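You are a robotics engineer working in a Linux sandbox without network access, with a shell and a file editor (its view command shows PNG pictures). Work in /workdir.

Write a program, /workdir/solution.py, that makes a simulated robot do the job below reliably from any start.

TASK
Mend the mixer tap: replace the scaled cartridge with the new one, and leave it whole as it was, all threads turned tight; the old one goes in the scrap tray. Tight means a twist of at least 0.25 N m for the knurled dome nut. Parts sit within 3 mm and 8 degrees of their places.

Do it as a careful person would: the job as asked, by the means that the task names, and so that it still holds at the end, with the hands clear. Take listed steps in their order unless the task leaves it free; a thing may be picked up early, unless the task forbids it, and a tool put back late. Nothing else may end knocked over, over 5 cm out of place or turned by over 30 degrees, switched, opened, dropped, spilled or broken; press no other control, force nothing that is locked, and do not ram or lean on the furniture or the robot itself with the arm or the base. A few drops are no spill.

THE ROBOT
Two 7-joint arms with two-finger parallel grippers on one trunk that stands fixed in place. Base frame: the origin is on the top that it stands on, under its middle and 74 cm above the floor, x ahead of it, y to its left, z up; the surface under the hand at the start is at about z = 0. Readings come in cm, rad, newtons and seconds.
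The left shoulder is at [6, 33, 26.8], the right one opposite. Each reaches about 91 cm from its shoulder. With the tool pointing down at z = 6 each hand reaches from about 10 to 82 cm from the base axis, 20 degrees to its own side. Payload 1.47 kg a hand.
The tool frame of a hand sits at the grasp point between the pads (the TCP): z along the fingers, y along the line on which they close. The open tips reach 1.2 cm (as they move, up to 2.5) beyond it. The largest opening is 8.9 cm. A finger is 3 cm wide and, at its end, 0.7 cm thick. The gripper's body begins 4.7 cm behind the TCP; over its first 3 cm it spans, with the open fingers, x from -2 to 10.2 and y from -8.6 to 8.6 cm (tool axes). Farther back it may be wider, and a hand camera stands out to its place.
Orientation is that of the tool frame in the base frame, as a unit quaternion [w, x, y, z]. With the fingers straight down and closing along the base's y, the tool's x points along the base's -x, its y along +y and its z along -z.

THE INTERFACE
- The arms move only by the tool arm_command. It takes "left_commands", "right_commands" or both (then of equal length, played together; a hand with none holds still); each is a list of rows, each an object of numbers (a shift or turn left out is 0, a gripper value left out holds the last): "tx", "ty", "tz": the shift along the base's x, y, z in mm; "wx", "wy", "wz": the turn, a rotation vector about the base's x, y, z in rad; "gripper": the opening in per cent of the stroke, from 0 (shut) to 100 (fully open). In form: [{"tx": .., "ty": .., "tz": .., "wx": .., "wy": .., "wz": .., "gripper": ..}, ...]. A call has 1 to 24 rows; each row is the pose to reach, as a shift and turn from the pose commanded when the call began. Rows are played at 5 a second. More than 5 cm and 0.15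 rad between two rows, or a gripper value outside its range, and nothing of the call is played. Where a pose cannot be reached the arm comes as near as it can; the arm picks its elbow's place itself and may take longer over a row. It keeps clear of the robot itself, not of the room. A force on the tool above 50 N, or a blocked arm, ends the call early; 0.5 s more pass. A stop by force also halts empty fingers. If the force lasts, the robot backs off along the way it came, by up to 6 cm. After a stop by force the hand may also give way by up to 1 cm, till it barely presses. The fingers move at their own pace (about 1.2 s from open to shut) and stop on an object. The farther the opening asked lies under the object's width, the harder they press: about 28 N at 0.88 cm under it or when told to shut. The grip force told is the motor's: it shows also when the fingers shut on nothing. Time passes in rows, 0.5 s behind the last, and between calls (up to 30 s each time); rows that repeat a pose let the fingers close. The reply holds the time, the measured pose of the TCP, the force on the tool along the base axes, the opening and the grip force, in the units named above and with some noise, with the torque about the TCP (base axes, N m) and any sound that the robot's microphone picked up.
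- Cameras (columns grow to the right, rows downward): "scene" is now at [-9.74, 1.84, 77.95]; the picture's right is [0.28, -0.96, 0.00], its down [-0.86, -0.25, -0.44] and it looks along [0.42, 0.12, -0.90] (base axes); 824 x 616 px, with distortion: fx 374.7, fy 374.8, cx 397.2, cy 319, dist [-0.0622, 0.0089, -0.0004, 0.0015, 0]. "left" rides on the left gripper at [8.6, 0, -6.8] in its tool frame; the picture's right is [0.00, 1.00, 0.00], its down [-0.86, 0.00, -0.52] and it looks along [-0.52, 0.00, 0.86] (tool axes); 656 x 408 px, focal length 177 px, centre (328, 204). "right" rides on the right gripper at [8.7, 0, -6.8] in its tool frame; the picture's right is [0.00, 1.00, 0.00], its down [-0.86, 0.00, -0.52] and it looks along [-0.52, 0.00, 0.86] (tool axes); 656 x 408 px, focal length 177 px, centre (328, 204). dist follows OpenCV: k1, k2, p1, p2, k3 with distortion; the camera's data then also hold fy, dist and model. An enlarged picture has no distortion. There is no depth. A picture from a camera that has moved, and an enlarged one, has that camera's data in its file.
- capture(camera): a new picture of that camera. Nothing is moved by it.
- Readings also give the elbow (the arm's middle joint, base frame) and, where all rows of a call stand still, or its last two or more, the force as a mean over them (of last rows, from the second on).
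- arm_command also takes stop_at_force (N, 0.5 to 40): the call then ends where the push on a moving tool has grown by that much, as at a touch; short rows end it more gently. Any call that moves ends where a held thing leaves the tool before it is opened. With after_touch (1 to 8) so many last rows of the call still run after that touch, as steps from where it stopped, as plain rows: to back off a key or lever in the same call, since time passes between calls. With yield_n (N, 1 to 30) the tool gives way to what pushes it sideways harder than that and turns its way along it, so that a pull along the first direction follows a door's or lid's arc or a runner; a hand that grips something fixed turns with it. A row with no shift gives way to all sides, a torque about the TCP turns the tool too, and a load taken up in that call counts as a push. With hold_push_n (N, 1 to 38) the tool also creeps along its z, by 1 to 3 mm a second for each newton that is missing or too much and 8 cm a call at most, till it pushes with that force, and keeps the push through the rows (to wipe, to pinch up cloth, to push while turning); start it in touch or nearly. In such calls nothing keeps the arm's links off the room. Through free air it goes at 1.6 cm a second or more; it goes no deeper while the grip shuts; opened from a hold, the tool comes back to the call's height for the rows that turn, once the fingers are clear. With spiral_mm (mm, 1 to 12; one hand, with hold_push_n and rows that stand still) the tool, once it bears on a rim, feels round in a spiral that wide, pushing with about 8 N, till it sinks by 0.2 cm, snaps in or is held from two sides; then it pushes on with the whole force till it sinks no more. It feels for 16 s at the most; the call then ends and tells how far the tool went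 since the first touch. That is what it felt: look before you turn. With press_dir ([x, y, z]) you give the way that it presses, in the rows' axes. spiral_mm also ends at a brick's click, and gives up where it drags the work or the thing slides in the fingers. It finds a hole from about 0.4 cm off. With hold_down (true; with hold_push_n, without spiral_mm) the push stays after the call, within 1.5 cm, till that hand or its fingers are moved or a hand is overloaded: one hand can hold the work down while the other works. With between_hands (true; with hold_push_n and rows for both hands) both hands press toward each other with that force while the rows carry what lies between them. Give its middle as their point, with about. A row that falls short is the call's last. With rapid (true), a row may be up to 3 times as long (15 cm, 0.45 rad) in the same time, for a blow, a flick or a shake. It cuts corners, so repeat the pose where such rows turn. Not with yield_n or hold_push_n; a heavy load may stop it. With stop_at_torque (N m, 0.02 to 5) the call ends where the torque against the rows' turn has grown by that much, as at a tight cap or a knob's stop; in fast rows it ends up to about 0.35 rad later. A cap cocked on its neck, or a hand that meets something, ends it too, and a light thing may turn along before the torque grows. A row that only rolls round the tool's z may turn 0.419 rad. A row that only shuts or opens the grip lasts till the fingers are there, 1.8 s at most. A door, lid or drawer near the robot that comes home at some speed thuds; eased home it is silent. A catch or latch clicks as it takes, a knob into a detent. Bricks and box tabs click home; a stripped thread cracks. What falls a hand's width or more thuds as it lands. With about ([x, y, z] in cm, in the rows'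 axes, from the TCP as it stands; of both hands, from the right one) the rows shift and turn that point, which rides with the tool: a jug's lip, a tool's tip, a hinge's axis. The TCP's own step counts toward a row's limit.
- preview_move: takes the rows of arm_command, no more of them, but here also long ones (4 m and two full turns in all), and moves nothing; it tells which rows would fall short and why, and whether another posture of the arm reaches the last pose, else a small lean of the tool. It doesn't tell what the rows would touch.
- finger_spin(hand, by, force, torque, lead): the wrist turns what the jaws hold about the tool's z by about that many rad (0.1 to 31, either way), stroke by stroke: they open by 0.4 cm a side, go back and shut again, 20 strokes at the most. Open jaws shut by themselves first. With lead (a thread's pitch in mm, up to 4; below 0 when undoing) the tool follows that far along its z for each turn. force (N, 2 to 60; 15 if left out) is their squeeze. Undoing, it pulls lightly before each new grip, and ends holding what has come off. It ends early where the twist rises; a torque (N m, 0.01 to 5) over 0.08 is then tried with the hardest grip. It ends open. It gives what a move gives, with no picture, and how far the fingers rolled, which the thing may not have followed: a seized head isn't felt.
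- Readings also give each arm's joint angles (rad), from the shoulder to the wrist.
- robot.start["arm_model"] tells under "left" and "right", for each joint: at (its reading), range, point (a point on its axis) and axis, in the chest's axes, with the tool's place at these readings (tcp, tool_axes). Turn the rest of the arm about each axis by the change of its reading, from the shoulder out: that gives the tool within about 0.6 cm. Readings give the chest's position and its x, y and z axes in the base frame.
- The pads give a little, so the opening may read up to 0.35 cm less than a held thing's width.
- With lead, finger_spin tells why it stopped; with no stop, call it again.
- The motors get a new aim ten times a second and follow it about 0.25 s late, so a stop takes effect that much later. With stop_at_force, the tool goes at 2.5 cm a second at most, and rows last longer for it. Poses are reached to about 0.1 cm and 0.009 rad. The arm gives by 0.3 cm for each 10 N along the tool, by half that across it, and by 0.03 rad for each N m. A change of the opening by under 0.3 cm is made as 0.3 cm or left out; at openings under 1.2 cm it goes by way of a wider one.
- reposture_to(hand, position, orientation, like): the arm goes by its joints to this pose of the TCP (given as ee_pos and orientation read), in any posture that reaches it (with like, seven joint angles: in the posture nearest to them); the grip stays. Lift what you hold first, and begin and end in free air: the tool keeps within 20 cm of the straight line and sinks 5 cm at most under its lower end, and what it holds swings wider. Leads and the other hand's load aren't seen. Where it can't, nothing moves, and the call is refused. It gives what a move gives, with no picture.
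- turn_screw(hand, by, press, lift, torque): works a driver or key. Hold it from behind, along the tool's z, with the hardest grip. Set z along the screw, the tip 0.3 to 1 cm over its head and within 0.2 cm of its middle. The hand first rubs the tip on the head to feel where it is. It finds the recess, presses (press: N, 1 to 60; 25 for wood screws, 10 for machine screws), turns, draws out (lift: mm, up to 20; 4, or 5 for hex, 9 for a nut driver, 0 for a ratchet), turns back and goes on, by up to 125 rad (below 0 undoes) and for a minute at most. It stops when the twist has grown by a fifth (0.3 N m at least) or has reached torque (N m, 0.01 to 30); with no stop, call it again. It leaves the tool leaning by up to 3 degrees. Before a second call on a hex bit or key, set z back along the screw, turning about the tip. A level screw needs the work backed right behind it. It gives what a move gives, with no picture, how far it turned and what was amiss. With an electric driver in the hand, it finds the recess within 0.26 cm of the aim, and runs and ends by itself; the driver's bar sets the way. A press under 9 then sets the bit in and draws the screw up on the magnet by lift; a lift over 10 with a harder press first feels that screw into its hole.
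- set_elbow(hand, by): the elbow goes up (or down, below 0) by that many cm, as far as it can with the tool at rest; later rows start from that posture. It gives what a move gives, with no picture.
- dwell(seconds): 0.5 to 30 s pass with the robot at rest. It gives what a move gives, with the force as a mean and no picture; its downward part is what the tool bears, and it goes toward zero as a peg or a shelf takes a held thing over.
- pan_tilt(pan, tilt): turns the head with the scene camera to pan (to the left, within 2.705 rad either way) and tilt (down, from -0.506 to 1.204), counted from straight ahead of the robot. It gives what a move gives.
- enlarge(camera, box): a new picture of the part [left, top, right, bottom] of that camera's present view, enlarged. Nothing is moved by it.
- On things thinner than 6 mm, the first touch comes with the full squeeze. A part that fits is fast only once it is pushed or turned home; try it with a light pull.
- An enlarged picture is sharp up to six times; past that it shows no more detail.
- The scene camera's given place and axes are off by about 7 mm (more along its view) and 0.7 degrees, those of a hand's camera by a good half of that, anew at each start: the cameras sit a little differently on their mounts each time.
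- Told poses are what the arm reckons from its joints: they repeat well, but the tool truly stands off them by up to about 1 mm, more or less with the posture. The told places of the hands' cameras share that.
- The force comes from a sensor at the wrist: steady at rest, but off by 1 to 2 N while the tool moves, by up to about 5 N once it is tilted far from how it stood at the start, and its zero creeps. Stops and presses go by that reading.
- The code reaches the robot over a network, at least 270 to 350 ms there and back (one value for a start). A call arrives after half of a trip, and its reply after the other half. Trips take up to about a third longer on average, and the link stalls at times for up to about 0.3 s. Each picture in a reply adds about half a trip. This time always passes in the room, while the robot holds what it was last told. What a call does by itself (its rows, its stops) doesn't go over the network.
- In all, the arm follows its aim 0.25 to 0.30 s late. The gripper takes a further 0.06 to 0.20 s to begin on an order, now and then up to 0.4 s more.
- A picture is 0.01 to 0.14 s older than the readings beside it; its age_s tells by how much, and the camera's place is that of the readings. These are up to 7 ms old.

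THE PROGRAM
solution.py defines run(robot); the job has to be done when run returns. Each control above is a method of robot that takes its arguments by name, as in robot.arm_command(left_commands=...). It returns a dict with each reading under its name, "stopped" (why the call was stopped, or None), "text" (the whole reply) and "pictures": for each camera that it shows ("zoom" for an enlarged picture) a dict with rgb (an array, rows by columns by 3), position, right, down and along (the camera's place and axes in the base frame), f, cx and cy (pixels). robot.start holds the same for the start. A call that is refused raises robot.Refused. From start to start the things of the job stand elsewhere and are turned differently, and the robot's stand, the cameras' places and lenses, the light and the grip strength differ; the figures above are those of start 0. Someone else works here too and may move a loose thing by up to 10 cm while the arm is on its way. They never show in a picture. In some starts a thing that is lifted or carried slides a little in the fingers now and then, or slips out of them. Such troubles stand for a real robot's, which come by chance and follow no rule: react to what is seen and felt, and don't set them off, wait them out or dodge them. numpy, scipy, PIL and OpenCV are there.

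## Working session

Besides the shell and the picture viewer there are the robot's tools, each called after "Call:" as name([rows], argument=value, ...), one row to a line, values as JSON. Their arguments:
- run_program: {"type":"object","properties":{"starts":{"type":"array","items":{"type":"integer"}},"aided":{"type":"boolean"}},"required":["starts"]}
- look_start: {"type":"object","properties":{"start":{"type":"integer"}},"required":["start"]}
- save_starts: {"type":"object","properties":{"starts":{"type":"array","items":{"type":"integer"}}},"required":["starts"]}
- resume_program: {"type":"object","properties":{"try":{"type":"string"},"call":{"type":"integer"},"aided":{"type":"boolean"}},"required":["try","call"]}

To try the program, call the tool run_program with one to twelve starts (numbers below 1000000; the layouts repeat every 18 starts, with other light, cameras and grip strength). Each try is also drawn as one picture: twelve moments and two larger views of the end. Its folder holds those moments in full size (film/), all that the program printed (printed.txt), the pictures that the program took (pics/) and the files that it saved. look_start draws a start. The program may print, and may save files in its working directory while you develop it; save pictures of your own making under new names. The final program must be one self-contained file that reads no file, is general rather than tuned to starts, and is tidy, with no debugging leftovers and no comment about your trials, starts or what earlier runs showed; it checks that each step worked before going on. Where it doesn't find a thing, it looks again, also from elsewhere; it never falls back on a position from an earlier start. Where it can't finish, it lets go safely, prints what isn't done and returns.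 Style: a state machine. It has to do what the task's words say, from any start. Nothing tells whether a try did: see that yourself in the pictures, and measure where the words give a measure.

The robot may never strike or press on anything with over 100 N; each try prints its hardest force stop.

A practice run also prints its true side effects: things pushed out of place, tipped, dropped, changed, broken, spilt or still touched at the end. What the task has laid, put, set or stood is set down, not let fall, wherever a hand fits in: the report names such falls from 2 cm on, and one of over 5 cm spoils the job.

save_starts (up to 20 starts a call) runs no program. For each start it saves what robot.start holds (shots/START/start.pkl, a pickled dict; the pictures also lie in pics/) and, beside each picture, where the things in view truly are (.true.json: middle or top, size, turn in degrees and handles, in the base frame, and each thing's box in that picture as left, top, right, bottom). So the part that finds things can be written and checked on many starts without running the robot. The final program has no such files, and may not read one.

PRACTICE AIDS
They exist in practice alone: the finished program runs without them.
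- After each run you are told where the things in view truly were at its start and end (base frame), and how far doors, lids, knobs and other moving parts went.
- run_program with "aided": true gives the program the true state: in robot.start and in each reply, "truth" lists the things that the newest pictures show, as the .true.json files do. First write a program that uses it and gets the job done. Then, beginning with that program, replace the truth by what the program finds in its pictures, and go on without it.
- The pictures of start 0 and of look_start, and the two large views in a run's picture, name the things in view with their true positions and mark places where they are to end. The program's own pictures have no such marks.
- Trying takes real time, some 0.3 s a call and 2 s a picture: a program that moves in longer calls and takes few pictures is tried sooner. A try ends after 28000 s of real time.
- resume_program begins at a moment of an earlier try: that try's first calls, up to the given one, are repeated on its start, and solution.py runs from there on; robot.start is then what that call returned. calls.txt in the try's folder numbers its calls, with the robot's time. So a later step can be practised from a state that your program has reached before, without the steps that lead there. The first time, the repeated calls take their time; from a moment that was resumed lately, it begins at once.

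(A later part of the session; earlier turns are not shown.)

```bash
cd /workdir/dev; cat fake.py fuzz.py; cat x22.py
```

```text
# kinematic stand-in for the robot: checks planning and job logic offline (vision = truth)
import sys,time,copy,traceback; sys.path.insert(0,'/workdir/dev')
import vis; from vis import *
G=Job.run.__globals__
class Fake:
    class Refused(Exception): pass
    def __init__(s,n,verbose=False):
        s.start=shot(n); s.now={k:v for k,v in s.start.items()}; l=StillLink(s.start); s.model={a:Arm(l,a) for a in('left','right')}
        s.cmd={a:m.pose for a,m in s.model.items()}; s.t=0; s.calls=Counter(); s.verbose=verbose
        lay=layout(n); s.true={k:lay[k] for k in('tap','tray','new','leaflet') if k in lay}
        if 'tray' not in s.true: s.true['tray']={4:standing(25,3,0,.3),9:standing(40,-45,0,.3),15:standing(20,0,0,.3)}[n%18]
        for k in('old','nut','lever'): s.true[k]=s.true['tap']@shift(z=SEAT_HEIGHT[k])
        s.true['whole']=s.true['tap']; s.mingap=99
    def reply(s,text='',stopped=None): return {**s.now,'t':s.t,'text':text,'stopped':stopped,'pictures':{}}
    def poses(s,side,rows):
        out=[]
        for r in rows:
            P=turn(r['wx'],r['wy'],r['wz'])@s.cmd[side]; P[:3,3]=s.cmd[side][:3,3]+np.array([r['tx'],r['ty'],r['tz']])/10; out.append(P)
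        return out
    def set(s,side,P):
        s.cmd[side]=P; s.now[side+'_ee_pos']=list(P[:3,3]); s.now[side+'_orientation']=list(np.roll(Rotation.from_matrix(P[:3,:3]).as_quat(),1))
        j=s.model[side].posture(P)
        if j is not None: s.now[side+'_joint angles']=list(j)
    def arm_command(s,left_commands=None,right_commands=None,**o):
        side='left' if left_commands else 'right'; rows=left_commands or right_commands; ps=s.poses(side,rows); s.t+=.2*len(rows)+.8
        for a,b in zip([s.cmd[side]]+ps,ps):
            d,an=apart(a,b)
            if d>5 or an>(.419 if abs(a[2,2]-b[2,2])<1e-3 and d<.1 else .15): raise s.Refused(f'row too long {d:.1f} {an:.2f}')
        j=np.array(s.now[side+'_joint angles']); m=s.model[side]
        for P in ps:
            for _ in range(3): j=m.nearer(j,P)[0]
            if hasattr(s,'room') and s.room.mat.limits.any(): s.mingap=min(s.mingap,s.room.link_gap(m,j))
            s.calls['swivel']=max(s.calls['swivel'],round(abs(j[2]),2))
        s.set(side,ps[-1]); s.now[side+'_joint angles']=list(j); s.calls['moves']+=1
        if 'gripper' in rows[-1]: s.now[side+'_grip_width']=rows[-1]['gripper']*STROKE/100 or s.width
        return s.reply()
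    def preview_move(s,left_commands=None,right_commands=None):
        side='left' if left_commands else 'right'; ps=s.poses(side,left_commands or right_commands); s.t+=.3
        old=G['ROLL_LIMIT']; G['ROLL_LIMIT']=3.0; bad=[p for p in ps[::2]+ps[-1:] if apart(p,s.model[side].rest_tool)[0]>12 and s.model[side].posture(p) is None]; G['ROLL_LIMIT']=old
        if bad and s.verbose: print('      preview short',place_of(bad[0]))
        s.calls['short']+=bool(bad)
        return s.reply('fall short' if bad else 'ok')
    def reposture_to(s,hand,like,**k): s.t+=1; s.calls['rep']+=1; s.now[hand+'_joint angles']=like; return s.reply()
    def dwell(s,seconds): return s.reply()
    def pan_tilt(s,**k): return s.reply()
def install(job,fake,events):
    room,eyes,hands=job.room,job.eyes,job.hands; true=fake.true; fake.room=room
    def sighting(name,guess):
        P=true[name]
        if guess is not None: P=min((P@turn(z=a) for a in ALIKE_TURNS.get(name,[0])),key=lambda e:apart(e,guess)[1])
        return Sighting(.9,P)
    eyes.wide=lambda c:View(fake.start['pictures'][c]); eyes.close_up=lambda *a:None
    eyes.examine=lambda n,c,g:sighting(n,g) if apart(true[n],g)[0]<4 else Sighting(0,g); eyes.seek=lambda n,g,d:sighting(n,g)
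    eyes.shows_mat=lambda *a:True; eyes.measure_load=lambda a:True
    eyes.calibrate=lambda side,sh,shots:(eyes.calibrated.add(side),fake.calls.update(shots=len(shots)),true['tap'])[2]
    close_on=hands.close_on
    def close(arm,name,grip):
        fake.width=grip.width; close_on(arm,name,grip); fake.width=0
        if fake.verbose: print(f'   {fake.t:.0f} {arm.side} takes {name} at',place_of(true[name]),'tilt',round(np.degrees(tilt_of(true[name]))),'lean',round(np.degrees(lean_of(arm.pose))),'roll',round(arm.roll(arm.pose),1),'w',grip.width)
    hands.close_on=close
    def feel(arm,goal,force,step=.3):
        down=arm.held and goal[2,3]<arm.aim[2,3]-.5
        arm.line(shift(z=1.0)@goal if down else goal,step); return bool(down) or force==3
    hands.feel=feel; hands.press=lambda arm,enough:job.link.sounds.append('heard: snap')
    def und(s): fake.calls[f'range{s.way} {s.last-s.first:.1f}']=round(s.arm.roll(s.axis),1); s.roll(s.last,.4); fake.width=5.25; s.grip_anew(); fake.width=0; return .5
    G['Strokes'].undo=G['Strokes'].tighten=und
    release=hands.release
    def rel(arm):
        n=arm.held; P=arm.load_pose
        if not room.over_tap(P):
            t=np.degrees(tilt_of(P)); m=carry(P,SHAPES[n].middle); z=room.ground([m],n)[0,2]
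            if t<35: Q=turn(z=yaw_of(P))
            elif n=='lever': Q=min(TOPPLED[n],key=lambda r:apart(r,P)[1])
            else: Q=level_stance(n,P)
            P=shift(*m[:2],z)@SHAPES[n].grounded(Q@shift(*-np.zeros(3)))
        true[n]=P; release(arm); fake.calls['puts']+=1
        if fake.verbose: print(f'   {fake.t:.0f} puts {n} at',place_of(P),'tilt',round(np.degrees(tilt_of(arm.aim@inverse(np.eye(4))))),round(np.degrees(tilt_of(P))))
    hands.release=rel
    for state,f in events.items():
        def wrap(state=state,f=f,old=getattr(job,state),done=[]):
            if not done: done.append(1); f(job,fake)
            return old()
        setattr(job,state,wrap)
def play(n,events={},verbose=False):
    fake=Fake(n,verbose); fake.width=0; job=Job(fake); install(job,fake,events); t0=time.time(); out=[]
    G['print']=lambda *a:(out.append(' '.join(map(str,a))),verbose and print(*a))
    try: job.run()
    except Exception: out.append(traceback.format_exc()[-900:])
    print(n,job.arm.side,'idle',place_of(job.room.other(job.arm).pose),job.room.other(job.arm).reading('joint angles')[:3],f'gap {fake.mingap:.1f} sim {fake.t:.0f}s cpu {time.time()-t0:.0f}s',dict(fake.calls),out[:3],out[3:][-1:],flush=True)
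    return job,fake
if __name__=='__main__':
    for n in map(int,sys.argv[1:]): play(n,verbose=len(sys.argv)<4)
# fuzz.py mode first count : random drops / moved things in the kinematic fake; mode = topple | upright | moved
import sys
from fake import *
from multiprocessing import Pool
KEYS=[('remove_lever','lever'),('remove_nut','nut'),('scrap_old','old'),('fit_cartridge','new'),('fit_nut','nut'),('fit_lever','lever')]
def free(job,fake,name,P):
    room=job.room; b=moved_balls(P,SHAPES[name].balls)+[0,0,.05,0]
    keep=room.poses; room.poses={k:v for k,v in fake.true.items() if k!='whole'}
    ok=room.gap(b,[name])>0 and min(ball_gap(b,a.foot) for a in room.arms)>0 and min((s.distance(b[:,:3])).min() for s in CAMERA_MAST)>0 and room.mat.margin(b[:,:3]).min()>0
    room.poses=keep; return ok
def land(job,fake,name,at,rng,toppled,sd=4):
    for _ in range(2000):
        p=at+np.r_[rng.normal(size=2)*sd,0]; rests=TOPPLED[name] if toppled else UPRIGHT[name]; R=rests[rng.integers(len(rests))]
        if name=='nut' and toppled and rng.uniform()<.6: R=rests[0]
        P=shift(*job.room.ground([p],name)[0])@turn(z=rng.uniform(0,6.28))@R
        if free(job,fake,name,P): return P
        sd*=1.003
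def one(a):
    mode,seed,verbose=a; rng=np.random.default_rng(seed); n=seed%18
    fake=Fake(n,verbose); fake.width=0; job=Job(fake); install(job,fake,{}); out=[]; S={'state':None,'way':0,'armed':True}
    G['print']=lambda *a:(out.append(' '.join(map(str,a))),verbose and print(*a))
    key=KEYS[rng.integers(6)]; limit=rng.uniform(3,16) if KEYS.index(key)<3 else rng.uniform(4,25); info=[]
    for st in STEPS:
        def w(st=st,old=getattr(job,st)):
            if S['state']!=st: S['way']=0
            S['state']=st
            if mode=='moved' and S['armed'] and st==key[0]:
                S['armed']=False; name={'remove_lever':'tray','remove_nut':'new','scrap_old':'tray'}.get(st,key[1]); P0=fake.true[name]
                for _ in range(500):
                    an=rng.uniform(0,6.28); P=shift(*rng.uniform(4,10)*np.array([np.cos(an),np.sin(an),0]))@P0@turn(z=rng.uniform(-.5,.5))
                    if free(job,fake,name,P) and job.room.ground([place_of(P)],name)[0,2]==0: fake.true[name]=P; break
                info.append((name,place_of(fake.true[name]).round(1)))
            return old()
        setattr(job,st,w)
    for arm in job.room.arms:
        def play(poses,opening=None,arm=arm,old=arm.play,**o):
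            if mode!='moved' and S['armed'] and (S['state'],arm.held)==key and not o and opening is None:
                last=arm.aim
                for i,p in enumerate(poses):
                    S['way']+=apart(p,last)[0]; last=p
                    if S['way']>limit:
                        S['armed']=False; old(poses[:i+1]); name=arm.held
                        P=fake.true[name]=land(job,fake,name,place_of(arm.load_pose),rng,mode=='topple')
                        m=carry(P,SHAPES[name].middle)
                        info.append((key,'tilt',round(np.degrees(tilt_of(P))),'tap',carry(inverse(fake.true['tap']),m)[:2].round(1),'foot',round(min(a.polar(m)[0] for a in job.room.arms),1),'leaf',round(SHAPES['leaflet'].gap(carry(inverse(fake.true['leaflet']),m[None]),np.zeros(1),30),1)))
                        if verbose: print('DROP',info)
                        fake.now[arm.side+'_grip_width']=0; return 'the held thing left the tool'
            return old(poses,opening,**o)
        arm.play=play
    t0=time.time()
    try: job.run()
    except Exception: out.append(traceback.format_exc()[-900:])
    ok='The tap is mended.' in out[-1]
    return ok,f"{seed} L{n} {'ok' if ok else 'FAIL'} {info} gap {fake.mingap:.1f} sim {fake.t:.0f} cpu {time.time()-t0:.0f} puts {fake.calls['puts']} sw {fake.calls['swivel']} short {fake.calls['short']} "+('' if ok and len(out)<4 else str(list(Counter(o.split(': ')[-1] for o in out).items()))),fake.mingap
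if __name__=='__main__':
    mode,first,count=sys.argv[1],int(sys.argv[2]),int(sys.argv[3])
    if count==1: print(one((mode,first,True))[1])
    else:
        with Pool(2) as p:
            R=[]
            for r in p.imap_unordered(one,[(mode,s,False) for s in range(first,first+count)]):
                R.append(r)
                if not r[0] or r[2]<.5 or '[(\'' in r[1][-200:] and 'Setback' in r[1]: print(r[1],flush=True)
        open(f'fuzz_{mode}.txt','w').write('\n'.join(r[1] for r in R)); print(mode,sum(r[0] for r in R),'of',len(R))

# staged toppling: lays parts over on purpose, to practise standing them up again
CAP[0] = 1500
TILTS = {'lever back': turn(x=-2.05), 'lever side': turn(y=1.15), 'lever side2': turn(y=-1.15), 'nut back': turn(x=2.25), 'nut side': turn(x=1.55), 'new side': turn(x=1.3), 'new side2': turn(y=1.3)}
def topple(job, kind, rng):
    hands, room, arm = job.hands, job.room, job.arm
    name = kind.split()[0]; target = SHAPES[name].grounded(TILTS[kind])
    def pose_for(grip):
        for h in np.arange(0.5, 10, .5):
            pose = shift(z=h) @ target
            if lean_of(pose @ grip.tool) < 1.25 and clears_ground(shift(z=-0.5) @ pose @ grip.tool, grip.width): return pose
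    def rate(grip):
        p = pose_for(grip)
        return None if p is None else carry(p, SHAPES[name].middle)[2] + 3 * lean_of(p @ grip.tool) + rng.uniform(0, 2)
    if not hands.take(arm, name, rate): say('cannot topple', kind); return
    hands.lift(arm)
    options = [p for _, p in itertools.islice(room.placings(arm, name, arm.hold, pose_for(arm.hold), room.free_spots(arm, name), 5), 20)]
    placed = hands.bring_over(arm, [(0, options[i]) for i in rng.permutation(len(options))], 7.5)
    hands.move(arm, placed @ arm.hold.tool); hands.release(arm); say('TOPPLED', kind, off(name, room.poses[name]))
    room.last_seen[name] = room.poses.pop(name)
def erect(job, name):
    for visit in range(5):
        try:
            job.take_stock()
            job.hands.fetch(name, lambda grip: next(job.room.seatings(job.arm, name, grip), [None])[0] if grip.square else None)
            say('ERECTED', name); job.hands.park(job.arm); return
        except Setback as e: say('Setback', e)
    say('FAILED', name)
def main(robot):
    rng = np.random.default_rng(int(robot.start['pictures']['scene']['rgb'].sum()) + SEED)
    job = Job(robot); job.survey(); job.measure_tap(); job.remove_lever()
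    kinds = [str(k) for k in rng.permutation(KINDS)]; say('plan', kinds)
    for kind in kinds:
        try:
            job.take_stock()
            if kind.startswith('nut'): job.remove_nut()
            topple(job, kind, rng)
        except Setback as e: say('Setback in topple', e)
        erect(job, kind.split()[0])
    job.withdraw()
SEED, KINDS = 0, ['lever back', 'lever side', 'nut back', 'new side', 'new side2']
```

```bash
cd /workdir; ls; ls dev | head -100; wc -l src/*.py solution.py; diff -q solution.py dev/sol_031.py
```

```text
dev
pics
runs
shots
solution.py
src
start0
build.sh
c1.py
cal0.pkl
cal0.py
cal009.npy
cases
cases.py
data.py
dims.py
drift.py
e1.py
e2.py
e3.py
ed.py
f1.txt
f2.txt
fake.py
fuzz.py
fuzz_moved.txt
fuzz_topple.txt
g1.py
g2.py
g3.py
g4.py
g5.py
g6.py
g7.py
gaps.py
h2.py
hooks.py
hough.py
job0.py
k1.py
k2.py
k3.py
k4.py
k5.py
k6.py
lm.py
m.png
m1.png
m2.png
mc.py
mc_lever.pkl
mc_new.pkl
mc_nut.pkl
mont.py
moves.pkl
o1.py
o2.py
p1.py
pr.sh
q1.py
q2.py
q3.py
q4.py
q5.py
q6.py
q7.py
q8.py
q9.py
r1.py
replay.py
sheet_left_0.png
sheet_left_1.png
sheet_left_2.png
sheet_right_0.png
sheet_right_1.png
sheet_right_2.png
sheet_scene_0.png
sheet_scene_1.png
sheet_scene_2.png
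slips.py
sol_031.py
src_031
src_v0
t1.py
t2.py
t3.py
t4.py
t5.py
tab.py
vis.py
why.py
x1.py
x2.py
x20.py
x21.py
x22.py
x23.py
x3.py
x4.py
x5.py
x6.py
x7.py
x8.py
xlib.py
   230 src/a_geom.py
   249 src/b_arm.py
   113 src/c_parts.py
   427 src/d_vision.py
   311 src/e_plan.py
   166 src/f_eyes.py
   425 src/g_hands.py
   260 src/h_job.py
  2022 solution.py
  4203 total
```

```bash
cd /workdir; cat src/a_geom.py src/b_arm.py
```

```text
"""Replace the cartridge of a mixer tap.

Lengths are in cm, angles in rad, forces in N. A pose is a 4 x 4 matrix in the
base frame. The origin of a part lies on its axis, at its foot; the spout of the
tap and the handle of the lever point along their -y.
"""
import heapq
import itertools
from collections import Counter
from contextlib import suppress
from functools import cached_property, lru_cache
from typing import NamedTuple

import cv2
import numpy as np
from scipy import ndimage
from scipy.optimize import least_squares
from scipy.spatial import ConvexHull
from scipy.spatial.transform import Rotation


class Setback(Exception):
    """A step did not work out; the job takes stock and tries again."""


class Impasse(Exception):
    """The job cannot go on."""


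# ---------------------------------------------------------------- poses

def shift(x=0.0, y=0.0, z=0.0):
    pose = np.eye(4)
    pose[:3, 3] = x, y, z
    return pose


def turn(x=0.0, y=0.0, z=0.0):
    pose = np.eye(4)
    pose[:3, :3] = cv2.Rodrigues(np.array([x, y, z], float))[0]
    return pose


def standing(x, y, z=0.0, yaw=0.0):
    return shift(x, y, z) @ turn(z=yaw)


def inverse(pose):
    return np.linalg.inv(pose)


def carry(pose, points):
    return np.asarray(points, float) @ pose[:3, :3].T + pose[:3, 3]


def place_of(pose):
    return pose[:3, 3].copy()


def rotvec_of(pose):
    return Rotation.from_matrix(pose[:3, :3]).as_rotvec()


def yaw_of(pose):
    return np.arctan2(pose[1, 0], pose[0, 0])


def tilt_of(pose):
    return np.arccos(np.clip(pose[2, 2], -1.0, 1.0))


def apart(a, b):
    """Distance and angle between two poses."""
    return np.linalg.norm(a[:3, 3] - b[:3, 3]), np.linalg.norm(rotvec_of(inverse(a) @ b))


def blend(a, b, share):
    pose = turn(*share * rotvec_of(b @ inverse(a))) @ a
    pose[:3, 3] = a[:3, 3] + share * (b[:3, 3] - a[:3, 3])
    return pose


def wrapped(angle, period=2 * np.pi):
    return (angle + period / 2) % period - period / 2


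def unit(vectors):
    return vectors / np.maximum(np.linalg.norm(vectors, axis=-1, keepdims=True), 1e-9)


def straight(start, goal, step=3.0):
    """Poses on the way from one pose to another, short enough for rows."""
    distance, angle = apart(start, goal)
    count = int(max(1, np.ceil(distance / step - 0.01), np.ceil(angle / 0.13)))
    return [blend(start, goal, (i + 1) / count) for i in range(count)]


def cheapest(options):
    """The choices of some (cost, choice) pairs in the order of their costs; a cost of None rules one out."""
    return [choice for _, choice in sorted((pair for pair in options if pair[0] is not None), key=lambda pair: pair[0])]


def cheapest_by_stages(options, *stages):
    """Like cheapest, with further costs of each choice that are worked out only as far as they matter."""
    heap = sorted((cost, number, 0, choice) for number, (cost, choice) in enumerate(options))
    while heap:
        cost, number, stage, choice = heapq.heappop(heap)
        if stage == len(stages):
            yield choice
        elif (more := stages[stage](choice)) is not None:
            heapq.heappush(heap, (cost + more, number, stage + 1, choice))


DOWN = turn(x=np.pi)


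# ---------------------------------------------------------------- shapes

class Solid:
    """The convex hull of some points."""

    def __init__(self, points):
        self.corners = np.array(points, float)
        bounds = np.c_[np.r_[np.eye(3), -np.eye(3)], np.r_[-self.corners.max(0), self.corners.min(0)]]
        planes = np.unique(np.round(np.r_[ConvexHull(self.corners).equations, bounds], 5), axis=0)
        self.normals, self.offsets = planes[:, :3], planes[:, 3]

    def distance(self, points):
        """A lower bound of the distance from the surface; below 0 inside."""
        return (points @ self.normals.T + self.offsets).max(-1)

    def entry(self, eye, points, skin=0.0):
        """The share of the way from the eye to each point at which the solid begins, else inf."""
        outside = self.normals @ eye + self.offsets + skin
        rate = (points - eye) @ self.normals.T
        share = -outside / np.where(np.abs(rate) < 1e-9, 1e-9, rate)
        enters = np.where(rate <= -1e-9, share, 0.0).max(1)
        leaves = np.where(rate > -1e-9, share, np.inf).min(1)
        return np.where(enters < leaves, enters, np.inf)


def circle(radius, z=0.0, count=32):
    angles = np.arange(count) * 2 * np.pi / count
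    return np.c_[radius * np.cos(angles), radius * np.sin(angles), np.full(count, z)]


def lathe(*profile):
    return Solid(np.vstack([circle(radius, z) for radius, z in profile]))


def grid(xs, ys, zs):
    return np.array(list(itertools.product(xs, ys, zs)), float)


def block(xs, ys, zs):
    return Solid(grid(xs, ys, zs))


def beam(*sections):
    """A bar along y; each section is (y, half width, bottom, top)."""
    return Solid([(x, y, z) for y, half, bottom, top in sections for x in (-half, half) for z in (bottom, top)])


def ring(radius, z, x=0.0, y=0.0, count=36):
    """A closed line whose sides touch a level circle."""
    corners = circle(radius / np.cos(np.pi / count), z, count) + [x, y, 0]
    return np.r_[corners, corners[:1]]


def frame_of(xs, ys, z):
    """A closed line round a level rectangle."""
    return [(xs[i], ys[j], z) for i, j in ((0, 0), (1, 0), (1, 1), (0, 1), (0, 0))]


class Shape:
    """A thing as solids, and what a camera sees of it: creases, round sides and spots of colour."""

    def __init__(self, solids, creases=(), barrels=(), spots=(), spacing=0.35, spot_depth=0.0, chrome=False):
        self.solids, self.barrels, self.spacing, self.chrome = list(solids), list(barrels), spacing, chrome
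        self.creases, self.spots, self.spot_depth = list(creases), list(spots), spot_depth
        points, tangents = [np.zeros((0, 3))], [np.zeros((0, 3))]
        for line in self.creases:
            for a, b in zip(np.array(line[:-1], float), np.array(line[1:], float)):
                count = max(1, round(np.linalg.norm(b - a) / spacing))
                points.append(a + np.outer((np.arange(count) + 0.5) / count, b - a))
                tangents.append(np.tile(unit(b - a), (count, 1)))
        self.points, self.tangents = np.vstack(points), np.vstack(tangents)
        self.corners = np.vstack([solid.corners for solid in self.solids])
        self.middle = (self.corners.min(0) + self.corners.max(0)) / 2
        self.radius = np.linalg.norm(self.corners - self.middle, axis=1).max()
        outline = np.r_[self.corners[::5], self.points[::6]]
        self.balls = np.c_[outline, np.zeros(len(outline))]

    def distance(self, points):
        return np.min([solid.distance(points) for solid in self.solids], axis=0)

    def outward(self, points):
        """The directions in which the surface faces near some points."""
        return unit(np.transpose([self.distance(points + step) - self.distance(points - step)
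                                  for step in 0.12 * np.eye(3)]))

    def gap(self, points, radii, enough=6.0):
        """The least distance of some balls in the thing's own frame, as far as it is small."""
        near = np.linalg.norm(points - self.middle, axis=1) - radii < self.radius + enough
        return (self.distance(points[near]) - radii[near]).min(initial=enough) if near.any() else enough

    def grounded(self, pose):
        """A pose moved so that the thing touches level ground, with its middle over the origin."""
        return shift(*-carry(pose, self.middle)[:2], -carry(pose, self.corners)[:, 2].min()) @ pose

    def hides(self, eye, points, depth=0.0):
        """Which points the thing hides from an eye, all in its own frame, if it is clear to some depth."""
        return np.any([solid.entry(eye, points, skin=0.04 + depth) < 1 for solid in self.solids], axis=0)

    def seen_spots(self, eye):
        return [(colour, points[~self.hides(eye, points, self.spot_depth)]) for colour, points in self.spots]

    def edges(self, eye):
        """Points and directions of the edges that an eye sees, all in the thing's own frame."""
        points, tangents = [self.points], [self.tangents]
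        away, bearing = np.hypot(*eye[:2]), np.arctan2(eye[1], eye[0])
        for (radius, low, high), side in itertools.product(self.barrels, (-1, 1)):
            if away > 1.1 * radius:
                angle = bearing + side * np.arccos(radius / away)
                heights = np.arange(low + self.spacing / 2, high, self.spacing)
                points.append(np.array([(radius * np.cos(angle), radius * np.sin(angle), z) for z in heights]))
                tangents.append(np.tile([0.0, 0.0, 1.0], (len(heights), 1)))
        points, tangents = np.vstack(points), np.vstack(tangents)
        seen = ~self.hides(eye, points)
        return points[seen], tangents[seen]


# ---------------------------------------------------------------- arms

STROKE = 8.9
ROLL_LIMIT = 2.75
ROWS_PER_CALL = 20


def tip_reach(opening):
    """How far the finger tips stand beyond the TCP: they swing forward as they shut."""
    return np.sqrt(5.47 ** 2 - (3.5 - (STROKE - opening) / 2) ** 2) - 3.0


def finger_balls(opening):
    """The two fingers with their links as balls (x, y, z, radius) in the tool frame."""
    one = [(x * half, out, -back, radius)
           for half, out, back, radius in ((1.3, 0.2, 0.2, 0.22), (0.7, 0.35, 0.4, 0.4), (1.1, 0.4, 1.1, 0.45),
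                                           (1.1, 0.4, 1.8, 0.45), (1.0, 0.6, 2.6, 0.65), (0.8, 0.9, 3.5, 0.9),
                                           (0.7, 1.2, 4.7, 1.1), (0.5, 2.6, 6.1, 1.5))
           for x in (-1, 0, 1)]
    one = np.array(one) + [0, opening / 2, tip_reach(opening), 0]
    return np.r_[one, one * [1, -1, 1, 1]]


CAMERA_BALL = np.array([8.7, 0, -6.9, 2.3])
PALM_BALLS = np.array([
    (0, -3.2, -7, 2.5), (0, 0, -7, 2.5), (0, 3.2, -7, 2.5), (0, -2.4, -11, 3.9), (0, 2.4, -11, 3.9),
    (0, -5.8, -14.5, 1.9), (0, 5.8, -14.5, 1.9), (0, 0, -15, 4.5), (0, 0, -20, 4.6), (0, 0, -25, 5.6),
    CAMERA_BALL, (6.7, 0, -9, 1.4), (4.8, 0, -11, 1.4), (-4.4, 0, -10.5, 3.0)])


def moved_balls(pose, balls):
    return np.c_[carry(pose, balls[:, :3]), balls[:, 3]]


def ball_gap(some, others):
    return (np.linalg.norm(some[:, None, :3] - others[:, :3], axis=2) - some[:, 3:] - others[:, 3]).min()


def hand_balls(opening):
    return np.r_[finger_balls(opening), PALM_BALLS]


def guard_balls(opening):
    """The hand on its way out along -z, with the further margins that the robot keeps between it and an arm."""
    balls = np.r_[finger_balls(opening) + [0, 0, 0, 3.0], PALM_BALLS, [CAMERA_BALL + [0, 0, 0, 2.3]]]
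    return np.vstack([balls - [0, 0, back, 0] for back in (0, 3, 6, 9)])


class Link:
    """Passes calls to the robot; keeps the newest readings, the sounds heard and the pictures that still hold."""

    def __init__(self, robot):
        self.robot, self.now = robot, robot.start
        self.pictures = dict(robot.start["pictures"])
        self.sounds = []

    def call(self, name, **arguments):
        try:
            reply = getattr(self.robot, name)(**arguments)
        except self.robot.Refused as refusal:
            raise Setback(f"{name} was refused: {refusal}") from refusal
        if name not in ("capture", "enlarge", "preview_move"):
            self.now, self.pictures = reply, {}
        self.sounds += [line for line in reply["text"].splitlines() if line.startswith("heard")]
        return reply

    def heard(self, sound):
        return any(sound in line for line in self.sounds)


class Arm:
    """One arm: its readings, its kinematics and its moves."""

    def __init__(self, link, side):
        self.link, self.side = link, side
        model = link.now["arm_model"][side]
        chest = np.array(link.now["chest position"])
        self.rest = np.array(model["at"])
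        self.limits = np.array(model["range"])
        self.axes = unit(np.array(model["axis"]))
        self.pivots = np.array(model["point"]) + chest
        self.rest_tool = self.pose
        self.shoulder = self.pivots[0]
        self.foot = np.c_[np.linspace(self.shoulder * [1, 1, 0], self.shoulder, 7), [6.6, 5.5, 5.3, 5.3, 5.5, 5.8, 5.8]]
        self.sense = np.sign(self.axes[0, 2])
        self.aim = self.pose
        self.held, self.hold = None, None

    def reading(self, name):
        return np.array(self.link.now[f"{self.side}_{name}"], float)

    @property
    def pose(self):
        pose = shift(*self.reading("ee_pos"))
        pose[:3, :3] = Rotation.from_quat(np.roll(self.reading("orientation"), -1)).as_matrix()
        return pose

    @property
    def opening(self):
        return float(self.reading("grip_width"))

    @property
    def joints(self):
        return self.reading("joint angles")

    @property
    def force(self):
        return self.reading("ft_force")

    @property
    def load_pose(self):
        """Where the held part is."""
        return self.pose @ inverse(self.hold.tool)

    def polar(self, point):
        """Distance and bearing of a point from the arm's foot."""
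        x, y = point[0] - self.shoulder[0], point[1] - self.shoulder[1]
        return np.hypot(x, y), np.arctan2(y, x)

    def roll(self, tool):
        """The wrist's roll from its middle, where the camera faces away from the arm's foot."""
        return wrapped(yaw_of(tool) - self.polar(tool[:3, 3] - 25 * tool[:3, 2])[1])

    def forward(self, joints):
        """The tool's pose and each joint's axis and pivot at these joint angles."""
        chain, axes, pivots = np.eye(4), [], []
        for axis, pivot, angle in zip(self.axes, self.pivots, joints - self.rest):
            axes.append(chain[:3, :3] @ axis)
            pivots.append(carry(chain, pivot))
            chain = chain @ shift(*pivot) @ turn(*axis * angle) @ shift(*-pivot)
        return chain @ self.rest_tool, np.array(axes), np.array(pivots)

    def nearer(self, joints, tool, free=slice(7)):
        """The joint angles after the least motion of some joints toward a pose, and how far that was off before."""
        pose, axes, pivots = self.forward(joints)
        miss, step = np.r_[tool[:3, 3] - pose[:3, 3], 20 * rotvec_of(tool @ inverse(pose))], np.zeros(7)
        rates = np.c_[np.cross(axes, pose[:3, 3] - pivots), 20 * axes][free]
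        step[free] = rates @ np.linalg.solve(rates.T @ rates + 0.3 * np.eye(6), miss)
        return joints + step / max(1.0, np.abs(step).max() / 0.4), np.linalg.norm(miss)

    def course(self, poses):
        """The joint angles by which the robot will follow some poses: it lets the elbow drift aside."""
        joints = self.joints
        for pose in poses:
            for _ in range(2):
                joints, _ = self.nearer(joints, pose)
            yield joints

    def posture(self, tool, swivel=0.0):
        """The joint angles that reach a pose with the elbow on top, or swivelled aside; or None."""
        upper, fore, bend, kink = 29.77, 35.12, 0.177, 0.223
        wrist = tool[:3, 3] - 24.7 * tool[:3, 2]
        reach, bearing = self.polar(wrist)
        out, up = reach - 7.6, wrist[2] - self.shoulder[2]
        span = np.clip(np.hypot(out, up), 12.0, 64.0)
        lift = np.arctan2(out, up) - bend - np.arccos((upper ** 2 + span ** 2 - fore ** 2) / (2 * upper * span))
        elbow = np.pi + bend + kink - np.arccos((upper ** 2 + fore ** 2 - span ** 2) / (2 * upper * fore))
        joints = np.array([self.sense * bearing - swivel, lift, swivel, elbow, 0, np.pi - lift - elbow,
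                           -self.sense * self.roll(tool)])
        for _ in range(20):
            joints, miss = self.nearer(joints, tool, free=[0, 1, 3, 4, 5, 6])
            if miss < 0.1:
                inside = (joints > self.limits[:, 0] + 0.05) & (joints < self.limits[:, 1] - 0.05)
                return joints if inside.all() and abs(joints[6]) < ROLL_LIMIT and joints[3] > 0.7 else None
        return None

    def link_balls(self, joints):
        """The upper arm and the forearm as balls; their housings stand out sideways at the joints."""
        _, axes, pivots = self.forward(joints)
        upper = [pivots[1] + share * (pivots[2] - pivots[1]) + self.sense * inward * axes[1]
                 for share, inward in ((0, 0), (0, 7.5), (0.3, 7), (0.45, 2), (0.7, 0), (0.9, 0))]
        sleeve = pivots[4] - axes[4] * np.sign(axes[4] @ (pivots[4] - pivots[3])) * 20
        fore = [pivots[3] + share * (sleeve - pivots[3]) + self.sense * inward * axes[3]
                for share, inward in ((0, 1), (0, -6.5), (0.5, -6.5), (1, -6))] + list(np.linspace(sleeve, pivots[4], 4))
        centres = np.array(upper + fore + [pivots[5] + 5.5 * self.sense * axes[5]])
        return np.c_[centres, np.full(len(centres), 5.8)]

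    @lru_cache(maxsize=8)
    def balls_at(self, opening, *joints):
        hand = moved_balls(self.forward(np.array(joints))[0], hand_balls(opening))
        return np.r_[self.foot, self.link_balls(np.array(joints)), hand]

    def balls(self):
        """The whole arm with its hand as it stands."""
        return self.balls_at(self.opening, *self.joints)

    def load_balls(self):
        return moved_balls(inverse(self.hold.tool), SHAPES[self.held].balls) if self.held else np.zeros((0, 4))

    def end_balls(self, opening):
        """The hand and its load in the tool frame."""
        return np.r_[hand_balls(opening), self.load_balls()]

    def rows(self, poses, opening=None):
        rows, turned = [], np.zeros(3)
        for pose in poses:
            short = rotvec_of(pose @ inverse(self.aim))
            turned = min((short + laps * 2 * np.pi * unit(short) for laps in (0, -1, 1)),
                         key=lambda way: np.linalg.norm(way - turned))
            step = np.r_[10 * (pose[:3, 3] - self.aim[:3, 3]), turned]
            rows.append(dict(zip(("tx", "ty", "tz", "wx", "wy", "wz"), step.tolist())))
            if opening is not None:
                rows[-1]["gripper"] = float(np.clip(100 * opening / STROKE, 0, 100))
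        return {f"{self.side}_commands": rows}

    def can_follow(self, poses, opening=None):
        """Asks the robot whether it can go through these poses without meeting itself."""
        chosen = np.unique(np.linspace(0, len(poses) - 1, 24).round().astype(int))
        reply = self.link.call("preview_move", **self.rows([poses[i] for i in chosen], opening))
        return "fall short" not in reply["text"]

    def play(self, poses, opening=None, **options):
        """Plays poses as rows; tells why the arm stopped early, or None."""
        for first in range(0, len(poses), ROWS_PER_CALL):
            batch = poses[first:first + ROWS_PER_CALL]
            reply = self.link.call("arm_command", **self.rows(batch, opening), **options)
            stopped = reply["stopped"] or ("out of reach" if "out of reach" in reply["text"] else None)
            if stopped or "hold_push_n" in options:
                self.aim = self.pose
                return stopped
            self.aim = batch[-1]
        return None

    def line(self, goal, step=3.0, **options):
        """Moves the tool straight to a pose; tells why it stopped early, or None."""
        return self.play(straight(self.aim, goal, step), **options)

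    def grip(self, opening):
        self.play([self.aim], opening)

    def force_at_rest(self):
        self.play([self.aim] * 3)
        return self.force

    def settle(self, slack, joints=None):
        """Takes a posture, the usual one if none is given, in steps so small that the tool strays by less than the slack."""
        now, joints = self.joints, self.posture(self.aim) if joints is None else joints
        if joints is None or (np.abs(joints - now).max() < 0.08 and np.allclose(self.pose, self.aim, atol=0.08)):
            return
        count = int(np.sqrt(apart(self.forward((now + joints) / 2)[0], self.aim)[0] / slack)) + 1
        quaternion = np.roll(Rotation.from_matrix(self.aim[:3, :3]).as_quat(), 1)
        with suppress(Setback):
            for like in np.linspace(now, joints, count + 1)[1:] if count < 5 else []:
                self.link.call("reposture_to", hand=self.side, position=self.aim[:3, 3].tolist(),
                               orientation=quaternion.tolist(), like=like.tolist())
        if apart(self.pose, self.aim)[0] > 0.3:
            self.aim = self.pose
```

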